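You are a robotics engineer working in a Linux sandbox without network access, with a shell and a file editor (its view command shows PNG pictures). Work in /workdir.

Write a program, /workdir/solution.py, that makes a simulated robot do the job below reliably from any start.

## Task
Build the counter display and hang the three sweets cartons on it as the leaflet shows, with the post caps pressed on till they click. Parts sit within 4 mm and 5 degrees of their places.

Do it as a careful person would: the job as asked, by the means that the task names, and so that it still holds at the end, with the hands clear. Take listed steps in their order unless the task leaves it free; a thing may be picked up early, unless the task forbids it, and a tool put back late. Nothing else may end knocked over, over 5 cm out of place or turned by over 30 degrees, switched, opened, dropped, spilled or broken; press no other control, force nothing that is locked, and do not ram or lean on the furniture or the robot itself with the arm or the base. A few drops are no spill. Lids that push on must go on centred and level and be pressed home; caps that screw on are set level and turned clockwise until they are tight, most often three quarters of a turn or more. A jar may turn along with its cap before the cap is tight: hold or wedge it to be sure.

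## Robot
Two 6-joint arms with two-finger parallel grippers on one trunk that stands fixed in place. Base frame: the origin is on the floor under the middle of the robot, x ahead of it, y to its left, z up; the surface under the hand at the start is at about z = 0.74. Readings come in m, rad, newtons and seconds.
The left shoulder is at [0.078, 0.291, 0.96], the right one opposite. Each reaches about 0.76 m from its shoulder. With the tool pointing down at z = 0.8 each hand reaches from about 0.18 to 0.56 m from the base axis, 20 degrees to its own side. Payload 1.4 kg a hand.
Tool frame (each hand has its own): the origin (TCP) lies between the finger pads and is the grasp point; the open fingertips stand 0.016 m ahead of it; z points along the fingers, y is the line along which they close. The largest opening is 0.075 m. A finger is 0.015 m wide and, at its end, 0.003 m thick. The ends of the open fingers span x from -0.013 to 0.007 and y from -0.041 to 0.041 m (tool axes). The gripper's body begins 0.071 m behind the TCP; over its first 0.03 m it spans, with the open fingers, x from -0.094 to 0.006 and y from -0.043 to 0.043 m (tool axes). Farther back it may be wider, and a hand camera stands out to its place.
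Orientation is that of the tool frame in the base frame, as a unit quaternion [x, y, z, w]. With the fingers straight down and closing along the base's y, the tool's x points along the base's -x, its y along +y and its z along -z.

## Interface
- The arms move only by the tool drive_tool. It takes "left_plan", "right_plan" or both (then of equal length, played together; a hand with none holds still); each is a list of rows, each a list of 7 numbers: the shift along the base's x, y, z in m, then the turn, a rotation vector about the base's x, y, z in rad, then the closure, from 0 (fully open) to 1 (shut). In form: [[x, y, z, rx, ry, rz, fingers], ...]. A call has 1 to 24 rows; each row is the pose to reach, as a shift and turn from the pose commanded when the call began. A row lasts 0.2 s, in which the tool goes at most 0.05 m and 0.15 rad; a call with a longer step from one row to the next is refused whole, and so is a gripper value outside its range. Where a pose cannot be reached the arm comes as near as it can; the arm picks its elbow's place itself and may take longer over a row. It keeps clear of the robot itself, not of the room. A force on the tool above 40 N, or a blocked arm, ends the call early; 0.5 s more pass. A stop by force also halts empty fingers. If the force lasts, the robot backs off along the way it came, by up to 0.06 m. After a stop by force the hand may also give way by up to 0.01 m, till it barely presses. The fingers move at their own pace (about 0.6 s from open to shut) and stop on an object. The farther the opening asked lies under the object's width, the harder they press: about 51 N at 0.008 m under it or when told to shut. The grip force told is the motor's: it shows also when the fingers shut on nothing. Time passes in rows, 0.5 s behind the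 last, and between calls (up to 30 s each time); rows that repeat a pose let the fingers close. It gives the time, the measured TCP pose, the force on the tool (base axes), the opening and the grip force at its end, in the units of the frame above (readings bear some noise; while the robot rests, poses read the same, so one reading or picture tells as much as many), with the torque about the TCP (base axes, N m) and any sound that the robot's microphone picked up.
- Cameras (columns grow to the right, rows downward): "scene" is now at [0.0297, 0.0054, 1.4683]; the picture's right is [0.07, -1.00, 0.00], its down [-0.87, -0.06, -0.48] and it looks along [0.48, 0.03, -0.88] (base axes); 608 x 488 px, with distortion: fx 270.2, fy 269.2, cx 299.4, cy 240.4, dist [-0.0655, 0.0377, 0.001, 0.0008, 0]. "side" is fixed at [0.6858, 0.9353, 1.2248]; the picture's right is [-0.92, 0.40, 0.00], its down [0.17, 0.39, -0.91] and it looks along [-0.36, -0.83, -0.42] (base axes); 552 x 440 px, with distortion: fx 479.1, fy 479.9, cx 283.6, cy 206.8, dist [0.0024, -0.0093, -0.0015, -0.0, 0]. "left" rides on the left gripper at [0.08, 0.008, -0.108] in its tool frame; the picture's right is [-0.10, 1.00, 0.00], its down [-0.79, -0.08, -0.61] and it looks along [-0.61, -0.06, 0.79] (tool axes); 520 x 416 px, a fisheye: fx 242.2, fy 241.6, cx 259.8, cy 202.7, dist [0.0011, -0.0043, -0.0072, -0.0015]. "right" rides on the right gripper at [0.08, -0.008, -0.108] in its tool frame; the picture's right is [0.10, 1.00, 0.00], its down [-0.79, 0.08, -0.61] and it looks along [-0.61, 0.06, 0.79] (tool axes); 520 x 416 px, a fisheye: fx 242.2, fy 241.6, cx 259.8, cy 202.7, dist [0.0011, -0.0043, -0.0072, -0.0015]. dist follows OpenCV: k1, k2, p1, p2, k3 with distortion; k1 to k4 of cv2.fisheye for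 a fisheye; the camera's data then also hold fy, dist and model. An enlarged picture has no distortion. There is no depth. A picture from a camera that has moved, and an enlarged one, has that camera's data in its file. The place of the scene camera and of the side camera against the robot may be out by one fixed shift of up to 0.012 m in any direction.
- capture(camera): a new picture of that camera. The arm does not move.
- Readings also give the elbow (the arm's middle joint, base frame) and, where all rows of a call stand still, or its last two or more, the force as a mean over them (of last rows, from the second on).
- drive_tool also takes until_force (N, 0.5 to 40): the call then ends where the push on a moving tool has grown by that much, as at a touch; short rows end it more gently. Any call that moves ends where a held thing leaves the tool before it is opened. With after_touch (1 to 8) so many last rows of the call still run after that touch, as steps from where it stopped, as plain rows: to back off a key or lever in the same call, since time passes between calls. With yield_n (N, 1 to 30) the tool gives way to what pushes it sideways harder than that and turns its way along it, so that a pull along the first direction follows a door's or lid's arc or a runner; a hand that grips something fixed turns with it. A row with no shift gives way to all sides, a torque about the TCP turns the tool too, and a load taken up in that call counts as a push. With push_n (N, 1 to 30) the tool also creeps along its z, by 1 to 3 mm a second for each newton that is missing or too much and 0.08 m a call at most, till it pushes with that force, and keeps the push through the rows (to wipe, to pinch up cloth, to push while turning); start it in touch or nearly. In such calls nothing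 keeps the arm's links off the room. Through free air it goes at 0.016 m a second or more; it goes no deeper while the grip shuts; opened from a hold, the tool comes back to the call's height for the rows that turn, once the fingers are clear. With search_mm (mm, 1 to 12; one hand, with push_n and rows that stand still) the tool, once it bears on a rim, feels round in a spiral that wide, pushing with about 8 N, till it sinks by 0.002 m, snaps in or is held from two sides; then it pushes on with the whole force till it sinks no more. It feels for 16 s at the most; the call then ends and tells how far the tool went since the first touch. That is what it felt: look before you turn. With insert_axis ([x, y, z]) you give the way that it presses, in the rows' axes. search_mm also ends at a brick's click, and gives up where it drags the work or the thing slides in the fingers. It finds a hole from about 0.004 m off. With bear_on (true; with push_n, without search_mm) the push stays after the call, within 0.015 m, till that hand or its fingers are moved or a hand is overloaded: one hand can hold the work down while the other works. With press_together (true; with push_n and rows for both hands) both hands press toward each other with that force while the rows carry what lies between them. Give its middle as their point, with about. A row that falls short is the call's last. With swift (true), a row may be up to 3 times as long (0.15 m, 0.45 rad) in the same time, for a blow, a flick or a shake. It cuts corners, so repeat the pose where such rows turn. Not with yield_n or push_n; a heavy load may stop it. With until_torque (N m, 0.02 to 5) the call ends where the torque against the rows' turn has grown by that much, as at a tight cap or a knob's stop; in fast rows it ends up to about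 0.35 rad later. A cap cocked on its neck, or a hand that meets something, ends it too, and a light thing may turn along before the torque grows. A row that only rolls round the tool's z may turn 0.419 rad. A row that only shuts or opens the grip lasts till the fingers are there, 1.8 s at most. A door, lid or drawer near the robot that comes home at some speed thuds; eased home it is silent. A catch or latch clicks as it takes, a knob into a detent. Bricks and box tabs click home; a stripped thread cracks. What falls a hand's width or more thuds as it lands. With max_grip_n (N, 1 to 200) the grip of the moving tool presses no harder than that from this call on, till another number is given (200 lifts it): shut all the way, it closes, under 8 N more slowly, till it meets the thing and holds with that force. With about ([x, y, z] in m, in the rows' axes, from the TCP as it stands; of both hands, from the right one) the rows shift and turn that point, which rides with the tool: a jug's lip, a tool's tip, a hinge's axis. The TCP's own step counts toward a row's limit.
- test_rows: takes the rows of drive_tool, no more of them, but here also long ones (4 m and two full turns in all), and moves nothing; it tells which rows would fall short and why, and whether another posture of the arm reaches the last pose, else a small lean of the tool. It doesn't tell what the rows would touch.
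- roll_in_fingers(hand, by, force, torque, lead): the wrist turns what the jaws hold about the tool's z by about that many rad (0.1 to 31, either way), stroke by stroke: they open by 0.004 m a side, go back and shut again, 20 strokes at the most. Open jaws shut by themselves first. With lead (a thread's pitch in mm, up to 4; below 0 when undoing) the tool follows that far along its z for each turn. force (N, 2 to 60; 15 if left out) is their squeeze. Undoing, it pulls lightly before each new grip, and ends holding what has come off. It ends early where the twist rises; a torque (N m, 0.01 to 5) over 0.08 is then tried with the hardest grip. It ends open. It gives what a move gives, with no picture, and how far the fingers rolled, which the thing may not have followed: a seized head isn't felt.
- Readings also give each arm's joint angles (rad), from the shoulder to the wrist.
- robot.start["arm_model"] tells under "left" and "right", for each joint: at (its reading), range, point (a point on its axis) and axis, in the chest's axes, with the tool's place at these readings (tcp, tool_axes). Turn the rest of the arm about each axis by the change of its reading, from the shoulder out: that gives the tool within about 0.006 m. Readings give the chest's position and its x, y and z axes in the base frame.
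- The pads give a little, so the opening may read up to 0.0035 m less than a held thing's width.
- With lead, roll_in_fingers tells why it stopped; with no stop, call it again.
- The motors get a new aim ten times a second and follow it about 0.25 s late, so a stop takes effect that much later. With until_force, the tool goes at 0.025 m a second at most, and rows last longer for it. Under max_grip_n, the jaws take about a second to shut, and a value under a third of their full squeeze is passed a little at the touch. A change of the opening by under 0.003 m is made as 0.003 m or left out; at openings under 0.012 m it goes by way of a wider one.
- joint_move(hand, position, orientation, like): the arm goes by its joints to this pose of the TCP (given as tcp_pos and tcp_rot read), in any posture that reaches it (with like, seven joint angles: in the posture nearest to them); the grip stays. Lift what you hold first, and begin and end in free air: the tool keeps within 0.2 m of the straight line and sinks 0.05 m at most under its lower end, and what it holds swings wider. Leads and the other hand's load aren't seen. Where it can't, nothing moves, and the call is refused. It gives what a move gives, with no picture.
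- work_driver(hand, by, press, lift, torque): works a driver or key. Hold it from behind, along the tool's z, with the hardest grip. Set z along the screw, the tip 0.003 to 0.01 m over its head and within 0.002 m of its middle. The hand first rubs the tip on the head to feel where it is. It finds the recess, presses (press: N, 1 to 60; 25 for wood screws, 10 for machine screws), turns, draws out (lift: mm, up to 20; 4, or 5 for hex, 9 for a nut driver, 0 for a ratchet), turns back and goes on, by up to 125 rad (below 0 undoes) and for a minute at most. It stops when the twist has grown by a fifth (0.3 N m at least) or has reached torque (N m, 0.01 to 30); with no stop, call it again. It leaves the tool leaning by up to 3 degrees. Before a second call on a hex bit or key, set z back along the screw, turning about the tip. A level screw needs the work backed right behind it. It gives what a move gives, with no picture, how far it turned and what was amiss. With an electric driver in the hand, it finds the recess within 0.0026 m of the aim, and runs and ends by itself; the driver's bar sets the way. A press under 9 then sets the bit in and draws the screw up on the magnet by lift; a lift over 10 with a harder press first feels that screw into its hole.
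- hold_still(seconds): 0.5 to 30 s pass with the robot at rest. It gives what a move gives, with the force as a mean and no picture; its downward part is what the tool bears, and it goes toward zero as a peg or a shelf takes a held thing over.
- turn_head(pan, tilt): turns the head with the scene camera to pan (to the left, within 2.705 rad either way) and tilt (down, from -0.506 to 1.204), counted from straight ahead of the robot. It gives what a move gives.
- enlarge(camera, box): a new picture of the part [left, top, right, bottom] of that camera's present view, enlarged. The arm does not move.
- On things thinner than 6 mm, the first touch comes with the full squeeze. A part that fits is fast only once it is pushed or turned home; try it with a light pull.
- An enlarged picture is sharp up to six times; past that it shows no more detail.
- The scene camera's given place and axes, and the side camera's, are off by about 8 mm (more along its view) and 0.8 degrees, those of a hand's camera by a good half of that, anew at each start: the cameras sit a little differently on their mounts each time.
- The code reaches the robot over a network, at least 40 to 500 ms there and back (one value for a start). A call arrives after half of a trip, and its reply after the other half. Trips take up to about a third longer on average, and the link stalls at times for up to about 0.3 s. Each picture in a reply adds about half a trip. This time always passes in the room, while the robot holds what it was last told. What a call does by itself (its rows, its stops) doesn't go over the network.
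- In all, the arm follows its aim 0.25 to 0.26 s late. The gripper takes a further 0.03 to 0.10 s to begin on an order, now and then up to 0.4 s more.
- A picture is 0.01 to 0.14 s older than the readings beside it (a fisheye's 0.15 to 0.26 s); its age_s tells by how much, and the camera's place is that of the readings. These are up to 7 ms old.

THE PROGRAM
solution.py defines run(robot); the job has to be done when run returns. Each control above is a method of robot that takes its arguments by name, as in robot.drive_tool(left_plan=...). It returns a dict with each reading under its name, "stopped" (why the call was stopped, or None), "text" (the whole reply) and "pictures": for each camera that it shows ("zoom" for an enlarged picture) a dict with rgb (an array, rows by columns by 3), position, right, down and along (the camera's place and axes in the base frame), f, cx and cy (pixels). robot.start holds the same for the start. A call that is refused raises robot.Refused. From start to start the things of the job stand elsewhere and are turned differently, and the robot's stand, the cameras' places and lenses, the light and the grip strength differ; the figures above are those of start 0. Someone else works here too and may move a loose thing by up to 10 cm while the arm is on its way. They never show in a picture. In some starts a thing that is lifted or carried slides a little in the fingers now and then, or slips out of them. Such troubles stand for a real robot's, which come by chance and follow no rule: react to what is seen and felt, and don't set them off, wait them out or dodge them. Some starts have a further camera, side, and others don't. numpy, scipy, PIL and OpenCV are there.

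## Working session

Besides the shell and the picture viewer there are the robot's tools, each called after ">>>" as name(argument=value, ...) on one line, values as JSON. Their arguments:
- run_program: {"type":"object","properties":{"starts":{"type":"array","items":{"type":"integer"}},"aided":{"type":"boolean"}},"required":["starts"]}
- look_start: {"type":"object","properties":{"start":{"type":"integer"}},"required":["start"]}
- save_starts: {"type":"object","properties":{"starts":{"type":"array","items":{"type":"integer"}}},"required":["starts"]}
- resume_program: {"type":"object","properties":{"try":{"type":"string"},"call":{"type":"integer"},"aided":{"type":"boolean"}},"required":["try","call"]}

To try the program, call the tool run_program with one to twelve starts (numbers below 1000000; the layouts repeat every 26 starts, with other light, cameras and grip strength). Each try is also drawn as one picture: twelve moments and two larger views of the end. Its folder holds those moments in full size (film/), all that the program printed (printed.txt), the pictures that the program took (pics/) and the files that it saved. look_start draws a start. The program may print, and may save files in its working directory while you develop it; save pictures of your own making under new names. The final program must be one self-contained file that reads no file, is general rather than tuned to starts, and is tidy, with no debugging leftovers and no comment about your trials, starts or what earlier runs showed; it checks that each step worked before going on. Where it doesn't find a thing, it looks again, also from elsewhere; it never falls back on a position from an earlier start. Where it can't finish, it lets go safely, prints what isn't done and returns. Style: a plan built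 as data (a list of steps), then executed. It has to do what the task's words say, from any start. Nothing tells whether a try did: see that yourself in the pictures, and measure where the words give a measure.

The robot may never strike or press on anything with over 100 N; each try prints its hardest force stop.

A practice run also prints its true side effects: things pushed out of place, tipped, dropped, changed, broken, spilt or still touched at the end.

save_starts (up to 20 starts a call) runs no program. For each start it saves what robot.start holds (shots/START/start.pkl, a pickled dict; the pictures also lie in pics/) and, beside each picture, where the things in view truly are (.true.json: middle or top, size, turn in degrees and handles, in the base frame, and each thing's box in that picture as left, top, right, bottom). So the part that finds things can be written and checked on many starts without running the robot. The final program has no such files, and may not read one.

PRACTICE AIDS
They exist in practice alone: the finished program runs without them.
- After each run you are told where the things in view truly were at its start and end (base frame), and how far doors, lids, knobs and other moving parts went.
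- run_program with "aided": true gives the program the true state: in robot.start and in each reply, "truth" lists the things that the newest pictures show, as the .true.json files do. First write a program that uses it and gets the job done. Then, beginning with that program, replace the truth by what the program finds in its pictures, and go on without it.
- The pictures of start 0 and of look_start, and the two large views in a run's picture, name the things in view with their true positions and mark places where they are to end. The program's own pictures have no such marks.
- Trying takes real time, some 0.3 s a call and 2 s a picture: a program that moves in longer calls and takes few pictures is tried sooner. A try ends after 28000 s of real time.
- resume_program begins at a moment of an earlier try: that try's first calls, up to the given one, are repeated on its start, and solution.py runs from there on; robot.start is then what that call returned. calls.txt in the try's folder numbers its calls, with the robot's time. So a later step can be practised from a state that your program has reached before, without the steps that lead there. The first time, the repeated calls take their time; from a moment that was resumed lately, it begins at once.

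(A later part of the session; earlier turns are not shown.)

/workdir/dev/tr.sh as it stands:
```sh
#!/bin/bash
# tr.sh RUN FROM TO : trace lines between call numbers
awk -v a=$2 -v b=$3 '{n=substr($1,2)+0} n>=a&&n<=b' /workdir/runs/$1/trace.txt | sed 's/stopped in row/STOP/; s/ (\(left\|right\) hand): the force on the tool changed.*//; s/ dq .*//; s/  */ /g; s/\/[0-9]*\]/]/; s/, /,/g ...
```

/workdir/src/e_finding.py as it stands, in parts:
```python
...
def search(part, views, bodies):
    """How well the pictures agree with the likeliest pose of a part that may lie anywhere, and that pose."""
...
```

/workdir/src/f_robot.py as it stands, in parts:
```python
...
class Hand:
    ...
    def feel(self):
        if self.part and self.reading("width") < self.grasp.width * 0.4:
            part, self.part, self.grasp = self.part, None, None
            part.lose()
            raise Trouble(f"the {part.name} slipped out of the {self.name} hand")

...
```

View /tmp/a.png

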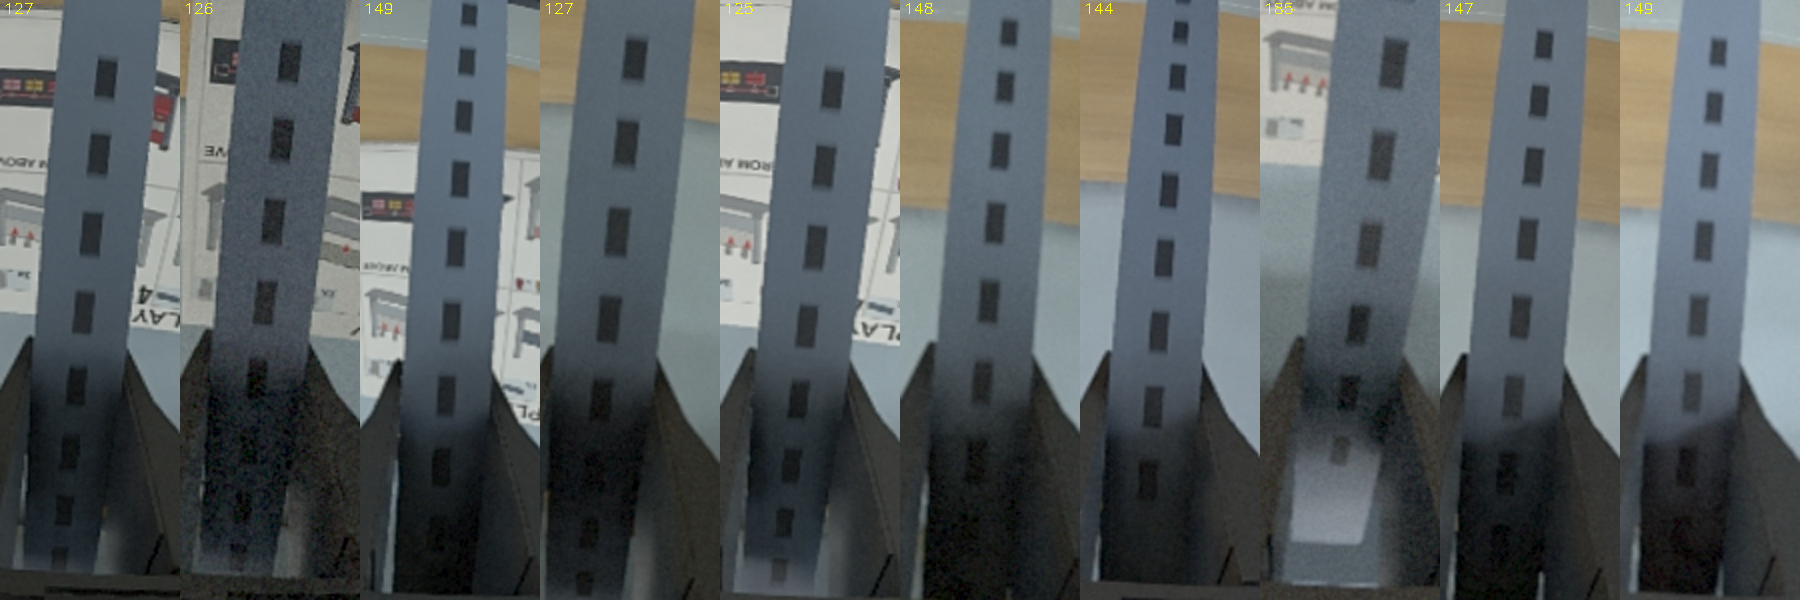

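```bash
cd /workdir; grep -H "slipped" runs/01[5-9]*/trace.txt runs/02*/trace.txt | sed 's/runs\///; s/\/trace.txt//; s/TROUBLE the//; s/slipped out of the//' | cut -c1-70 | awk '{printf "%s%s",$0,(NR%3?" | ":"\n")}'; echo; python3 - <<'E'
import re,glob,numpy as np
for f in sorted(glob.glob('runs/01[5-9]*/trace.txt')+glob.glob('runs/02*/trace.txt')):
    if '208' in f or '224' in f: continue
    out=[]
    for l in open(f):
        m=re.search(r'\[(\d+) .*look\d+ [lr] m[\d.]+/\d+ cam\[.*?\] \| (\w+) q([\d.]+) d\[(.*?)\] ERR\[(.*?)\]',l)
        if m and m[2] in('post','plain','notched','sign','carton'):
            d=np.array(m[4].split(),float);e=np.array(m[5].split(','),float)
            if np.linalg.norm(d[:3])>9 or np.linalg.norm(e)>9 or abs(d[3:]).max()>9: out.append('%s:%s q%s d%s e%.0f'%(m[1],m[2],m[3],d.round().astype(int).tolist(),np.linalg.norm(e)))
    if out: print(f[5:-10],*out[:3])
E
dev/tr.sh 024_start215 1 40 150 | grep cap; dev/tr.sh 024_start215 335 420 150 | grep -v "miss \|carton" | head -20
```

```text
015_start66:[93 135/138]  plain pegboard  left hand | 017_start107:[94 137/223]  plain pegboard  left hand | 017_start107:[397 526/750]  cap  right hand
019_start144:[183 335/356]  hook  left hand  | 019_start149:[354 643/902]  hook  left hand  | 022_start164:[244 379/404]  hook  right hand 
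022_start164:[437 676/726]  cap  left hand  | 024_start224:[185 267/508]  post  right hand  | 
015_start66 135:plain q0.60 d[0, -3, 11, 9, 0, 0] e0
017_start107 135:plain q0.12 d[0, 0, -1, 0, 0, 0] e19 137:plain q0.66 d[-3, 5, 19, 1, -6, 0] e6 145:plain q0.11 d[-1, 0, -2, 0, 0, 0] e20
019_start149 104:post q0.51 d[-1, -2, 2, 0, 0, 0] e30 107:post q0.52 d[0, -2, 2, -9, 0, 0] e30 112:post q0.51 d[0, -3, 1, -10, 0, 0] e30
024_start209 66:post q0.79 d[-4, 0, 6, 0, -4, -1] e40 72:post q0.67 d[3, 0, -1, 0, -8, 0] e41 78:post q0.66 d[4, 0, -1, 0, -10, 0] e40
024_start214 428:carton q0.38 d[-7, 1, 0, 1, -8, 0] e17 430:carton q0.41 d[0, -4, 0, 1, 0, -2] e16
024_start225 485:carton q0.64 d[3, 0, 1, 0, -15, -1] e0
[11 6] found cap [64.0,-276.0,8.0] ERR[0.4,-0.1,-0.4] yaw1 tilt 0/0 v0.83 m0.56(t0) v0.83 m0.61(t3) v0.83 m0.61(t4)
[11 6] found cap None v0.22 m0.22(t90) v0.26 m0.24(t94) v0.30 m0.19(t180)
[29 50] found cap [64.0,-276.0,8.0] ERR[0.2,0.1,-0.3] yaw2 tilt 0/0 v0.87 m0.59(t0) v0.87 m0.59(t0) v0.87 m0.59(t0)
[29 50] found cap [-221.0,294.0,4.0] ERR[6.9,-0.1,0.6] yaw3 tilt 94/90 v0.48 m0.46(t94) v0.48 m0.45(t94) v0.48 m0.38(t91)
[30 50] behind cap 9.0 3.8 3.8
[335 604] drive right 4 {'until_force': 10} F [-0.3,0.0,0.4] w 0.0282 18.8 
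[335 604] entered 1.9 short 0
[340 607] look082 r m0.59/134 cam[0.7 0.3 0.5 -0.0 0.1 -0.0]
[340 607] way round 0.00 -1.00 2.30 
[340 607] found cap [-106.0,-243.0,8.0] ERR[-0.3,0.0,-0.2] yaw0 tilt 0/0 v0.87 m0.79(t0) v0.87 m0.79(t0) v0.88 m0.80(t3)
[340 607] leg cap 2.2 left at [-4.0,0.0,20.0] z [0.5,0.0,-0.87] w29 -> top 0 [25.0,120.0,252.0]
[347 624] look084 l m0.67/76 cam[-0.2 0.0 -0.3 0.0 0.1 -0.0]
[347 624] way round 0.00 -1.00 2.30 
[347 624] found cap [-106.0,-243.0,8.0] ERR[-0.3,-0.2,0.1] yaw0 tilt 0/0 v0.86 m0.80(t0) v0.86 m0.80(t0) v0.85 m0.77(t1)
[348 630] drive left 7 {'until_force': 12} F [-0.8,1.9,0.3] w 0.0422 0.1 
[352 635] drive left 1 {'max_grip_n': 30.0} F [0.3,-1.6,1.2] w 0.0279 30.4 
[354 642] present cap
[357 642] look086 l m0.66/499 cam[-0.0 -0.6 -0.9 0.3 -0.0 0.2] | cap q0.78 d[-2.4 0.4 -0.9 0.1 0.5 0.5] ERR[0.2,-0.5,1.0] yaw-0 tilt 30/29
[357 642] holds 0.79 0.79 [-0. -0. 0. -1. -0. -0.]
[357 642] way round 0.00 -2.00 3.30 
[357 642] leg cap 0.7 left at [-2.0,-0.0,21.0] z [0.51,-0.01,-0.86] w29 -> top 0 [25.0,120.0,252.0]
[361 648] look087 l m0.64/487 cam[-1.1 0.0 -0.2 -0.1 -0.2 0.0] | cap q0.75 d[0.6 -0.2 -0.3 -0.0 -0.2 -0.0] ERR[0.1,-0.1,-0.1] yaw0 tilt 0/0 | post q0.
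[361 648] holds 0.76 0.77 [-0. -0. 0. -0. 0. -1.]
[363 652] probe 7.5
[364 653] drive left 2 {'until_force': 10} F [-1.0,0.2,-0.7] w 0.0279 29.8 
```

```bash
cd /workdir; wc -l src/*.py; ls runs | tail -15; free -m
```

```text
   147 src/a_geometry.py
   238 src/b_shapes.py
   729 src/c_planning.py
   224 src/d_vision.py
   372 src/e_finding.py
   305 src/f_robot.py
   655 src/g_job.py
  2670 total
022_start164
022_start177
023_start1000
024_start208
024_start209
024_start211
024_start214
024_start215
024_start217
024_start221
024_start222
024_start224
024_start225
024_start227
024_start233
               total        used        free      shared  buff/cache   available
Mem:            3984         365        2906          13         958        3619
Swap:              0           0           0
```

```bash
cd /workdir; cat src/d_vision.py
```

```text
from c_planning import *  # DEV


# ---------------------------------------------------------------- pictures and edge fitting

class Picture:
    def __init__(self, data):
        self.rgb = data["rgb"]
        self.size = np.array(self.rgb.shape[1::-1])
        self.focal = np.array([data["f"], data.get("fy", data["f"])])
        self.middle = np.array([data["cx"], data["cy"]]) - 0.5
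        self.model, self.dist = data.get("model"), np.array(data.get("dist", [0.0] * 5))
        axes = np.array([data["right"], data["down"], data["along"]]).T
        self.told = pose(data["position"], Rotation.from_matrix(axes).as_matrix())
        self.smooth = cv2.GaussianBlur(np.sqrt(self.rgb.astype(np.float32) + 4), (0, 0), 0.7)

    def project(self, P):
        """Pixels of points in the camera's frame."""
        k = self.dist
        if self.model == "fisheye":
            r = np.hypot(P[..., 0], P[..., 1]) + 1e-12
            t = np.minimum(np.arctan2(r, P[..., 2]), 1.3)
            xy = P[..., :2] * (t * np.polyval([*k[::-1], 1], t * t) / r)[..., None]
        else:
            xy = P[..., :2] / np.maximum(P[..., 2:], 1e-3)
            x, y = xy[..., 0], xy[..., 1]
            r2 = np.minimum(x * x + y * y, 3)
            xy = xy * np.polyval([k[4], k[1], k[0], 1], r2)[..., None] + np.stack(
                [2 * k[2] * x * y + k[3] * (r2 + 2 * x * x), k[2] * (r2 + 2 * y * y) + 2 * k[3] * x * y], -1)
        return xy * self.focal + self.middle

    def rays(self, uv):
        K = np.array([[self.focal[0], 0, self.middle[0]], [0, self.focal[1], self.middle[1]], [0, 0, 1]])
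        undistort = cv2.fisheye.undistortPoints if self.model == "fisheye" else cv2.undistortPoints
        xy = undistort(np.asarray(uv, float).reshape(-1, 1, 2), K, self.dist).reshape(-1, 2)
        return unit(np.c_[xy, np.ones(len(xy))])

    def shows(self, P, border=3):
        uv = self.project(P)
        inside = (P[..., 2] > 0.02) & (uv > border).all(-1) & (uv < self.size - 1 - border).all(-1)
        return inside & (norm(uv - self.middle, axis=-1) < 0.47 * self.size[0] - border) if self.model == "fisheye" else inside


def crowded(sight, half, centre, focal):
    """Which edge pieces run so close inside another that a picture cannot tell them apart. All is relative to the eye."""
    across, far = unit(np.cross(half, sight)), norm(sight, axis=1, keepdims=True)
    across *= np.where(across @ centre > 0, -1, 1)[:, None]
    along = np.cross(across, sight / far)
    inward = -sight @ across.T
    beside = np.abs(sight / far @ along.T) < 1.25 * np.abs((half * along).sum(1)) / far.T
    return (beside & (np.abs(across @ across.T) > 0.97) & (inward > 1e-7) & (inward < np.maximum(1.2 * MM, 2.5 * far / focal))).any(1)


def edge_pieces(pic, camera, shapes, poses, chunk=14, most=10):
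    """Short visible pieces of the shapes' edges: the shape's index, the middle and half the piece in its frame."""
    owner = np.concatenate([np.full(len(s.edges), k) for k, s in enumerate(shapes)])
    edges, radii = np.concatenate([s.edges for s in shapes]), np.concatenate([s.radii for s in shapes])
    seen, n = apply((inv(camera) @ poses)[owner], edges), 24
    P = seen[:, :1] + ((np.arange(n) + 0.5) / n)[:, None] * (seen[:, 1:] - seen[:, :1])
    inside = pic.shows(P, -20)
    length = (norm(np.gradient(pic.project(P), axis=1), axis=-1) * inside).sum(1)
    count = np.where(length < 4, 0, np.clip(length // chunk, 1, most)).astype(int)
    first, last = inside.argmax(1) / n, 1 - inside[:, ::-1].argmax(1) / n
    e = np.repeat(np.arange(len(edges)), count)
    share = ((last - first)[e] / count[e])[:, None]
    index = (np.arange(len(e)) - np.repeat(np.cumsum(count) - count, count))[:, None]
    along = edges[e, 1] - edges[e, 0]
    middle, half = edges[e, 0] + (first[e, None] + (index + 0.5) * share) * along, 0.4 * share * along
    owner, eyes = owner[e], (inv(poses) @ camera)[:, :3, 3]
    middle += radii[e, None] * unit(np.cross(along, middle - eyes[owner]))
    P = apply(poses[owner], np.stack([middle - half, middle, middle + half], 1))
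    ok = pic.shows(apply(inv(camera), P)).all(1)
    ok[ok] = ~hidden(P[ok].reshape(-1, 3), camera[:3, 3], planes_of(zip(shapes, poses))).reshape(-1, 3).any(1)
    for k in np.unique(owner[ok]):
        i = np.flatnonzero(ok & (owner == k))
        ok[i] = ~crowded(middle[i] - eyes[k], half[i], shapes[k].centre - eyes[k], pic.focal[0])
    return owner[ok], middle[ok], half[ok]


def edge_hits(pic, uv, along, reach):
    """The five clearest steps of colour across each edge piece: their offsets in pixels and their strengths."""
    across = unit(along) @ [[0, 1], [-1, 0]]
    along = along * np.minimum(1, 12 / norm(along, axis=1, keepdims=True))
    offsets = np.arange(-(n := int(min(reach.max(), 70)) + 3), n + 1)
    grid = (uv[:, None, None] + offsets[:, None] * across[:, None, None]
            + np.linspace(-1, 1, 7)[:, None, None] * along[:, None, None]).astype(np.float32).reshape(-1, len(offsets), 2)
    colour = cv2.remap(pic.smooth, grid, None, cv2.INTER_LINEAR, borderMode=cv2.BORDER_REPLICATE).reshape(len(uv), 7, -1, 3)
    slope = colour[:, :, 2:] - colour[:, :, :-2]
    step, noise = norm(slope.mean(1), axis=-1), norm(slope.std(1), axis=-1)
    before, peak, after = step[:, :-2], step[:, 1:-1], step[:, 2:]
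    offset = offsets[2:-2] + 0.5 * (after - before) / np.maximum(2 * peak - before - after, 1e-6)
    strength = (peak - 0.8 * noise[:, 1:-1] - 0.05).clip(0)
    strength = np.where((peak > before) & (peak >= after) & (np.abs(offset) < reach[:, None]), strength / (strength + 0.35), 0)
    best = np.argsort(-strength * np.exp(-0.5 * (offset / reach[:, None]) ** 2), axis=1)[:, :5]
    return np.take_along_axis(offset, best, 1), np.take_along_axis(strength, best, 1)


def guesses(J, offset, strength, prior, sigma, order, width=200):
    """Beam search over which step belongs to which edge piece; gives the likeliest changes of the unknowns."""
    x, P, score = np.zeros((1, J.shape[1])), prior[None], np.zeros(1)
    for i in order:
        gain = P @ J[i]
        variance = gain @ J[i] + sigma[i] ** 2
        miss = offset[i] - (x @ J[i])[:, None]
        likely = np.log((strength[i] + 1e-9) * 14 / np.sqrt(variance)[:, None]) - 0.5 * miss**2 / variance[:, None]
        total = (score[:, None] + np.c_[likely, np.full(len(x), -1.0)]).ravel()
        keep = np.argsort(-total)[:width]
        keep = keep[total[keep] > total.max() - 15]
        h, c = np.divmod(keep, miss.shape[1] + 1)
        K = gain[h] / variance[h, None] * (c < miss.shape[1])[:, None]
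        x = x[h] + K * miss[h, c.clip(0, miss.shape[1] - 1), None]
        P, score = P[h] - K[:, :, None] * gain[h, None], total[keep]
    return x


def refine(J, offset, strength, weight, x0, x, sigma):
    """Robust least squares from many first guesses x at once: the best, its information, each piece's match."""
    for k in (3, 2, 1.4, 1, 1, 1):
        w = strength * np.exp(-0.5 * ((offset - (x @ J.T)[..., None]) / (k * sigma[:, None])) ** 2)
        total, match = w.sum(2), w.max(2)
        trust = total / (total + 0.08) * np.sqrt(match) / (k * sigma) ** 2
        H = weight + (J.T * trust[:, None]) @ J
        x = np.linalg.solve(H, ((trust * (w * offset).sum(2) / (total + 1e-12)) @ J - weight @ x0)[..., None])[..., 0]
    best = (np.log1p(8 * match).sum(1) - 0.5 * (((x + x0) @ weight) * (x + x0)).sum(1)).argmax()
    return x[best], H[best], match[best]


@dataclass
class Fit:
    x: np.ndarray
    information: np.ndarray
    owner: np.ndarray   # for each edge piece, the shape that it belongs to
    match: np.ndarray   # and how well the picture agrees with it

    def quality(self, k):
        match = self.match[self.owner == k]
        return match.sum() / (len(match) + 3)


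def fit_edges(pics, shapes, place, prior, rounds=3, slack=0.0003):
    """Finds the unknowns x for which the edges fit the pictures. place(x) gives the cameras' and the shapes' poses."""
    n, eps, rng = len(prior), 1e-5, np.random.default_rng(0)
    weight, spread = np.linalg.inv(prior), prior
    fit = Fit(np.zeros(n), weight, np.zeros(0), np.zeros(0))
    for k in range(rounds):
        cameras, poses = (np.array(a) for a in zip(*[place(fit.x + d) for d in eps * np.eye(n + 1, n, -1)]))
        data = []
        for c, pic in enumerate(pics):
            owner, middle, half = edge_pieces(pic, cameras[0, c], shapes, poses[0])
            if not len(owner):
                continue
            T = (inv(cameras[:, c, None]) @ poses)[:, owner]
            P = apply(T, middle[:, None])[:, :, 0]
            uv = pic.project(P)
            along = pic.project(apply(T[0], (middle + half)[:, None])[:, 0]) - uv[0]
            J = ((uv[1:] - uv[0]) * (unit(along) @ [[0, 1], [-1, 0]])).sum(2).T / eps
            sigma = np.hypot(0.5, slack * pic.focal[0] / norm(P[0], axis=1))
            reach = 3 * np.sqrt(((J @ spread) * J).sum(1) + sigma**2) + 1.5
            data.append((J, *edge_hits(pic, uv[0], along, reach), sigma, owner))
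        if not data:
            break
        J, offset, strength, sigma, owner = (np.concatenate(d) for d in zip(*data))
        starts = [np.zeros((1, n))]
        for _ in range(3 if k == 0 else 0):
            good = rng.permutation(np.flatnonzero(strength.max(1) > 0.3))
            rank = np.array([(owner[good[:i]] == owner[g]).sum() for i, g in enumerate(good)])
            starts.append(guesses(J, offset, strength, prior, 2 * sigma, good[np.argsort(rank, kind="stable")[:80]])[::12])
        change, information, match = refine(J, offset, strength, weight, fit.x, np.vstack(starts), sigma)
        fit = Fit(fit.x + change, information, owner, match)
        spread = 30 * np.linalg.inv(information) + prior * (0.02 if k == 0 else 0.002)
    return fit


# ---------------------------------------------------------------- calibration

class Calibration:
    """Learns from the hand camera how an arm's readings differ from its true pose.

    Unknowns: the shoulder's place (6), joint offsets (6), the camera's seat (6), the joints' sag per N m (6).
    """

    def __init__(self, arm, told_mount):
        self.arm, self.told_base, self.told_mount = arm, arm.base, told_mount
        self.x = np.r_[np.zeros(18), np.array([0, 0.03, 0.1, 0.25, 0.4, 0]) * DEG]
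        self.cov = np.diag(np.r_[sigmas(9, 0.8), 0.015, 0.015, 0.015, 0.04, 0.03, 0.04, sigmas(4, 0.4),
                                 np.array([0.001, 0.03, 0.08, 0.15, 0.2, 0.001]) * DEG] ** 2)
        self.learn(np.zeros(24))

    def learn(self, change):
        self.x = self.x + change
        self.arm.base = self.told_base @ twist(self.x[:6])
        self.arm.offset = self.bend(np.array([0, 0.6, 1.3, 0.8, np.pi / 2, 0]))

    @property
    def mount(self):
        return twist(self.x[12:18]) @ self.told_mount

    def bend(self, read):
        return self.x[6:12] + self.x[18:] * gravity_load(self.arm.side, read)

    def true_joints(self, read):
        return read + self.bend(read)

    def read_joints(self, q):
        return q - self.bend(q - self.arm.offset)

    def tool(self, read):
        return self.arm.frames(self.true_joints(read))[-1]

    def expect(self, read):
        """The camera's pose at these readings, how it changes with the unknowns, and the scatter beyond them."""
        x = self.x + 1e-5 * np.eye(31, 24, -1)
        q = read + 1e-5 * np.eye(31, 6, -25) + x[:, 6:12] + x[:, 18:] * gravity_load(self.arm.side, read)
        C = self.told_base @ twist(x[:, :6]) @ links(self.arm.side, q)[-1] @ twist(x[:, 12:18]) @ self.told_mount
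        J = untwist(inv(C[0]) @ C[1:]).T / 1e-5
        return C[0], J[:, :24], J[:, 24:] @ J[:, 24:].T * 0.0015**2 + np.diag(sigmas(0.4, 0.06) ** 2)

    def update(self, J, scatter, prior, found, cov):
        """Takes in a camera pose that was fitted under this prior."""
        information = (np.linalg.inv(cov) - np.linalg.inv(prior)) / 3
        pull = np.linalg.solve(cov, found) / 3
        soften = np.linalg.inv(np.eye(6) + information @ scatter)
        self.cov = np.linalg.inv(np.linalg.inv(self.cov) + J.T @ soften @ information @ J)
        self.learn(self.cov @ J.T @ soften @ pull)
```

```bash
cd /workdir; cat src/f_robot.py
```

```text
from e_finding import *  # DEV
from tracing import TRACE  # DEV


# ---------------------------------------------------------------- moving and looking

class Trouble(Exception):
    """A step did not go as planned; the job looks again and goes on from what it finds."""


def read_joints(reply, name):
    return np.array(reply[name + "_joint angles"])[[0, 1, 3, 4, 5, 6]]


class Hand:
    """One arm with its gripper and camera. Poses are true ones, in the kit frame."""

    def __init__(self, rig, index):
        self.rig, self.index, self.name = rig, index, HANDS[index]
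        self.arm = rig.world.arms[index]
        start = rig.robot.start
        told = self.arm.shoulder @ links(self.arm.side, read_joints(start, self.name))[-1]
        self.calibration = Calibration(self.arm, inv(told) @ Picture(start["pictures"][self.name]).told)
        self.local = np.eye(4)      # what the last picture showed beyond the calibration
        self.aim = self.read        # the readings that the arm would come to if nothing held it back
        self.closure = 0.0
        self.part = self.grasp = None
        self.shown = False          # whether the head has measured how the part sits in the fingers

    def reading(self, what):
        return self.rig.reply[f"{self.name}_{what}"]

    @property
    def read(self):
        return read_joints(self.rig.reply, self.name)

    @property
    def joints(self):
        return self.calibration.true_joints(self.read)

    @property
    def tool(self):
        return self.local @ self.calibration.tool(self.read)

    @property
    def load(self):
        return self.part and (self.part.shape, inv(self.grasp.tool))

    def bodies(self):
        return self.arm.bodies(self.joints, self.reading("width"))

    def drive(self, postures, **options):
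        """Goes through true postures, a row each; tells why it stopped, if it did."""
        reads = [self.aim]
        for goal in map(self.calibration.read_joints, postures):
            step = step_between(*links(self.arm.side, np.array([reads[-1], goal]))[-1])
            reads += list(np.linspace(reads[-1], goal, int(max(norm(step[:3]) / 0.047, norm(step[3:]) / 0.142)) + 2)[1:])
        told = links(self.arm.side, np.array(reads))[-1]
        for first in range(0, len(reads) - 1, 24):
            rows = step_between(told[first], told[first + 1:first + 25])
            reply = self.rig.call("drive_tool", **{self.name + "_plan": np.c_[rows, np.full(len(rows), self.closure)].tolist()}, **options)
            stopped = reply["stopped"]
            self.aim = self.read if stopped or "out of reach" in reply["text"] else reads[first + len(rows)]
            if stopped:
                break
        TRACE.drove(self, postures, options)  # DEV
        if self.part:
            self.part.pose = self.tool @ inv(self.grasp.tool)
        for hand in self.rig.hands:
            hand.feel()
        return stopped

    def feel(self):
        if self.part and self.reading("width") < self.grasp.width * 0.4:
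            part, self.part, self.grasp = self.part, None, None
            part.lose()
            raise Trouble(f"the {part.name} slipped out of the {self.name} hand")

    def slide(self, *stops, step=0.012, **options):
        """Goes straight to each of the tool poses in turn."""
        stops = (self.local @ self.calibration.tool(self.aim), *stops)
        poses = np.concatenate([[*straight(a, b, step, 0.08), b] for a, b in zip(stops, stops[1:])])
        return self.drive(self.arm.solve(inv(self.local) @ poses), **options)

    def off(self, T, points=np.zeros((1, 3))):
        """How far points that ride with the tool are, at the most, from where tool pose T would put them."""
        return norm(apply(self.tool, points) - apply(T, points), axis=1).max()

    def above(self, T):
        """How far the held part's corners are, at the most, above where tool pose T would put them."""
        return apply((self.tool - T) @ inv(self.grasp.tool), self.part.shape.corners)[:, 2].max()

    def settle(self, T, tolerance, points=np.zeros((1, 3))):
        """Takes up what the soft joints leave over, in free air."""
        for _ in range(3):
            if self.off(T, points) < tolerance:
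                break
            self.aim = self.read
            self.slide(T)

    def press(self, T, force):
        """Stays at tool pose T and bears down with a force, by leading each soft joint as far as it will give."""
        q = self.arm.solve(inv(self.local) @ T)
        heights = self.arm.frames(q + 1e-5 * np.eye(7, 6, -1))[-1][:, 2, 3]
        lead = -force * (heights[1:] - heights[0]) / 1e-5 / STIFFNESS
        return self.drive(np.linspace(self.calibration.true_joints(self.aim), q + lead, 4)[1:])

    def travel(self, q, width=None):
        """Goes to a posture round everything that is in the way; the fingers take the opening meanwhile."""
        other = self.rig.hands[1 - self.index]
        self.local, self.aim = np.eye(4), self.read
        planes = planes_of(self.rig.world.bodies([self.part]) + other.bodies())
        widest = max(self.reading("width"), width or 0)
        path = Wayfinder(self.arm, self.rig.world.rng, (self.joints, q), lambda q: self.arm.gap(q, widest, planes, self.load)).find()
        if path is None or self.arm.slack(q) < 0 or self.arm.gap(q[None], width or widest, planes, self.load)[0] < -2 * MM:
            raise Trouble(f"no free way for the {self.name} arm")
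        if width is not None:
            self.closure = 1 - width / OPEN
        postures = []
        for a, b in zip(path, path[1:]):
            fine = self.arm.frames(np.linspace(a, b, 41))[-1]
            steps = step_between(fine[:-1], fine[1:])
            rate = max(norm(steps[:, :3], axis=1).max() / 0.045, norm(steps[:, 3:], axis=1).max() / 0.138, np.abs(b - a).max() / 10)
            n = int(40 * rate) + 1
            postures += [a + (b - a) * t / n for t in (0.4, *(np.arange(n - 1) + 1.3), n - 0.15, n)]
        stopped = self.drive(postures)
        miss = norm(step_between(self.tool, self.arm.frames(q)[-1])[:3])
        if stopped or miss > 0.02:
            raise Trouble(f"the {self.name} arm did not get through: {stopped}")

    def travel_to(self, T, width=None):
        self.travel(self.arm.solve(T), width)

    @property
    def idle(self):
        return not self.part and np.abs(self.joints - PARKED).max() > 0.15

    def park(self):
        if self.idle:
            self.travel(PARKED)

    def withdraw(self):
        """Parks an empty hand. If it has just lost a part or finds no free way, it first feels its way back and up."""
        if self.idle and self.closure == 1:
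            self.feel_away()
            self.fingers(0.7)
        try:
            self.park()
        except Trouble:
            self.feel_away()
            self.park()

    def feel_away(self):
        self.aim = self.read
        self.slide(at(z=15) @ self.tool @ at(z=-35), until_force=8)

    def fingers(self, closure, **options):
        self.closure = closure
        self.rig.call("drive_tool", **{self.name + "_plan": [[0] * 6 + [closure]]}, **options)

    def take(self, part, grasp):
        self.fingers(1, max_grip_n=float(grasp.force))
        width, least = self.reading("width"), grasp.width * (1 - grasp.skew) - 4 * MM
        if not max(least, 1.5 * MM) < width < grasp.width + 3 * MM:
            self.fingers(1 - opening(grasp.width) / OPEN)
            return False
        self.part, self.grasp = part, replace(grasp, cost=np.zeros(()), leeway=np.array(2.5 * MM), width=np.minimum(grasp.width, width + 2 * MM))
        part.seat, part.clicked, self.shown = None, False, False
        return True

    def let_go(self):
        width, self.part, self.grasp = self.grasp.width, None, None
        self.fingers(1 - opening(width) / OPEN)


class Rig:
    """The robot with both hands and the head camera, and what is known of the things before it."""

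    def __init__(self, robot):
        self.robot, self.reply, self.clicks = robot, robot.start, 0
        self.fold_arms()
        self.call("turn_head", pan=0, tilt=0.95)
        self.head_picture = self.capture("scene")
        kit = find_foot(self.head_picture)
        self.world = World(kit)
        self.world.parts = [Part(name, kind, SEATS[seat].pose, SEATS[seat], colour) for name, kind, colour, seat in PACKED]
        self.head = inv(kit) @ self.head_picture.told
        self.fit_head([self.head_picture], np.r_[sigmas(8, 0.8)[:5], 2 * DEG])
        kit = self.head_picture.told @ inv(self.head)
        self.world.place(pose([*kit[:2, 3], MAT_Z * MM], rot(Z, np.arctan2(kit[1, 0], kit[0, 0]))))
        self.hands = [Hand(self, i) for i in (0, 1)]
        self.mat = {name: mat_colour(self.head_picture, self.head, self.world.standing()) for name in ("scene", *HANDS)}

    def call(self, control, **arguments):
        try:
            reply = getattr(self.robot, control)(**arguments)
        except self.robot.Refused as refusal:
            raise Trouble(f"{control} was refused: {refusal}")
        if "left_width" in reply:
            self.reply = reply
        self.clicks += any(sound in str(reply.get("heard")) for sound in ("snap", "click"))
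        TRACE.call(self, control, arguments, reply)  # DEV
        return reply

    def fold_arms(self):
        """Swings both arms out to the sides, high over the table and out of the head's view."""
        plans = {}
        for name, side in zip(HANDS, (1, -1)):
            T = links(side, np.linspace(read_joints(self.reply, name), PARKED, 23))[-1]
            plans[name + "_plan"] = np.c_[step_between(T[0], T[1:]), np.zeros(22)].tolist()
        self.call("drive_tool", **plans)

    def capture(self, camera):
        return Picture(self.call("capture", camera=camera)["pictures"][camera])

    def enlarge(self, camera, whole, points):
        """An enlarged picture round points, which are given in the camera's frame."""
        uv = whole.project(points).clip(0, whole.size)
        width = np.clip((np.ptp(uv, axis=0) * [1, 1.25]).max() * 1.15 + 10, whole.size[0] / 6, whole.size[0])
        half = np.array([0.5, 0.4]) * width
        middle = ((uv.min(0) + uv.max(0)) / 2).clip(half, whole.size - half)
        box = np.r_[middle - half, middle + half].astype(int).tolist()
        return Picture(self.call("enlarge", camera=camera, box=box)["pictures"]["zoom"])

    def arms(self):
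        return [body for hand in self.hands for body in hand.bodies()]

    def fit_head(self, pics, doubt):
        shapes, poses = zip(*self.world.bodies(self.world.loose()))
        fit = fit_edges(pics, shapes, lambda x: ([twist(x) @ self.head] * len(pics), np.array(poses)), np.diag(doubt**2))
        if fit.match.mean() < 0.3:
            raise Trouble("the kit is not to be seen on the table")
        self.head = twist(fit.x) @ self.head

    def tiles(self):
        """The whole work top in enlarged pictures from the head."""
        return [self.enlarge("scene", self.head_picture, apply(inv(self.head), np.array(rect(span(120, x), span(150, y), 20)) * MM))
                for x in (-120, 150) for y in (-430, -145, 145, 430)]

    def head_views(self, pics):
        return [View(pic, self.head, self.arms(), self.mat["scene"]) for pic in pics]

    def look(self, hand, doubts=(), spots=(), unsure=()):
        """Fits the hand's camera, and each part in doubts (part: covariance about its middle), to new pictures.

        spots are groups of points to enlarge, with the hand's camera and with the head's. Parts in unsure are left out.
        Gives how well each doubted part matches (nan if it is out of sight), and the views.
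        """
        calibration, doubts, world = hand.calibration, dict(doubts), self.world
        whole = self.capture(hand.name)
        read = joints_for(hand.arm.side, inv(hand.arm.shoulder) @ whole.told @ inv(calibration.told_mount))
        camera, J, scatter = calibration.expect(read)
        if hand.part:
            hand.part.pose = camera @ inv(calibration.mount) @ inv(hand.grasp.tool)
        parts = list(doubts) + [p for p in world.parts if p not in doubts and p not in unsure and p.pose is not None]
        own = hand.bodies()
        bodies = [(p.shape.bare() if p in world.loose() and p not in doubts else p.shape, p.pose) for p in parts]
        bodies += world.furniture() + self.hands[1 - hand.index].bodies() + own
        shapes, poses = [b[0] for b in bodies], np.array([b[1] for b in bodies])
        riding = [k for k, p in enumerate(parts) if p is hand.part] + list(range(len(bodies) - len(own), len(bodies)))
        centres = pose(np.array([p.shape.centre for p in doubts]).reshape(-1, 3))

        def enlarged(name, picture, eye):
            found = []
            for points in spots:
                seen = apply(inv(eye), points)
                shown = picture.shows(seen)
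                if (shown & ~hidden(points, eye[:3, 3], planes_of(self.arms()))).mean() > 0.15:
                    found.append(self.enlarge(name, picture, seen[shown]))
            return found

        near, far = [whole] + enlarged(hand.name, whole, camera), enlarged("scene", self.head_picture, self.head)

        def place(x):
            moves = twist(x.reshape(-1, 6))
            T = poses.copy()
            T[:len(doubts)] = T[:len(doubts)] @ centres @ moves[2:] @ inv(centres)
            T[riding] = camera @ moves[0] @ inv(camera) @ T[riding]
            return [camera @ moves[0]] * len(near) + [self.head @ moves[1]] * len(far), T

        prior = block_diag(2 * (J @ calibration.cov @ J.T + scatter), np.diag(sigmas(0.3, 0.02) ** 2), *doubts.values())
        fit = fit_edges(near + far, shapes, place, prior)
        cameras, found = place(fit.x)
        calibration.update(J, scatter, prior[:6, :6], fit.x[:6], np.linalg.inv(fit.information)[:6, :6])
        tool = cameras[0] @ inv(calibration.mount)
        hand.local = tool @ inv(calibration.tool(read))
        quality = {part: fit.quality(k) if (fit.owner == k).sum() >= 10 else np.nan for k, part in enumerate(doubts)}
        for k, part in enumerate(doubts):
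            if fit.quality(k) > SURE:
                part.pose = found[k]
                if part is hand.part:
                    hand.grasp = replace(hand.grasp, tool=inv(part.pose) @ tool)
        colour = mat_colour(whole, cameras[0], world.standing() + self.arms())
        self.mat[hand.name] = self.mat[hand.name] if colour is None else colour
        TRACE.look(self, hand, near + far, cameras, shapes, poses, found, fit, doubts, quality)  # DEV
        return quality, [View(pic, cameras[0], self.arms(), self.mat[hand.name]) for pic in near] + self.head_views(far)


SURE = 0.3      # the share of a part's edges that must show for it to count as seen
PACKED = [("foot", "foot", "black", "mat"),
          *[("post", "post", "blue", f"holder {i}") for i in (0, 1)],
          ("plain pegboard", "plain", "blue", "rack plain"),
          ("notched pegboard", "notched", "white", "rack notched"),
          *[("hook", "hook", "metal", f"rail {i}") for i in (0, 1, 2)],
          ("sign", "sign", "red", "rack sign")]
```

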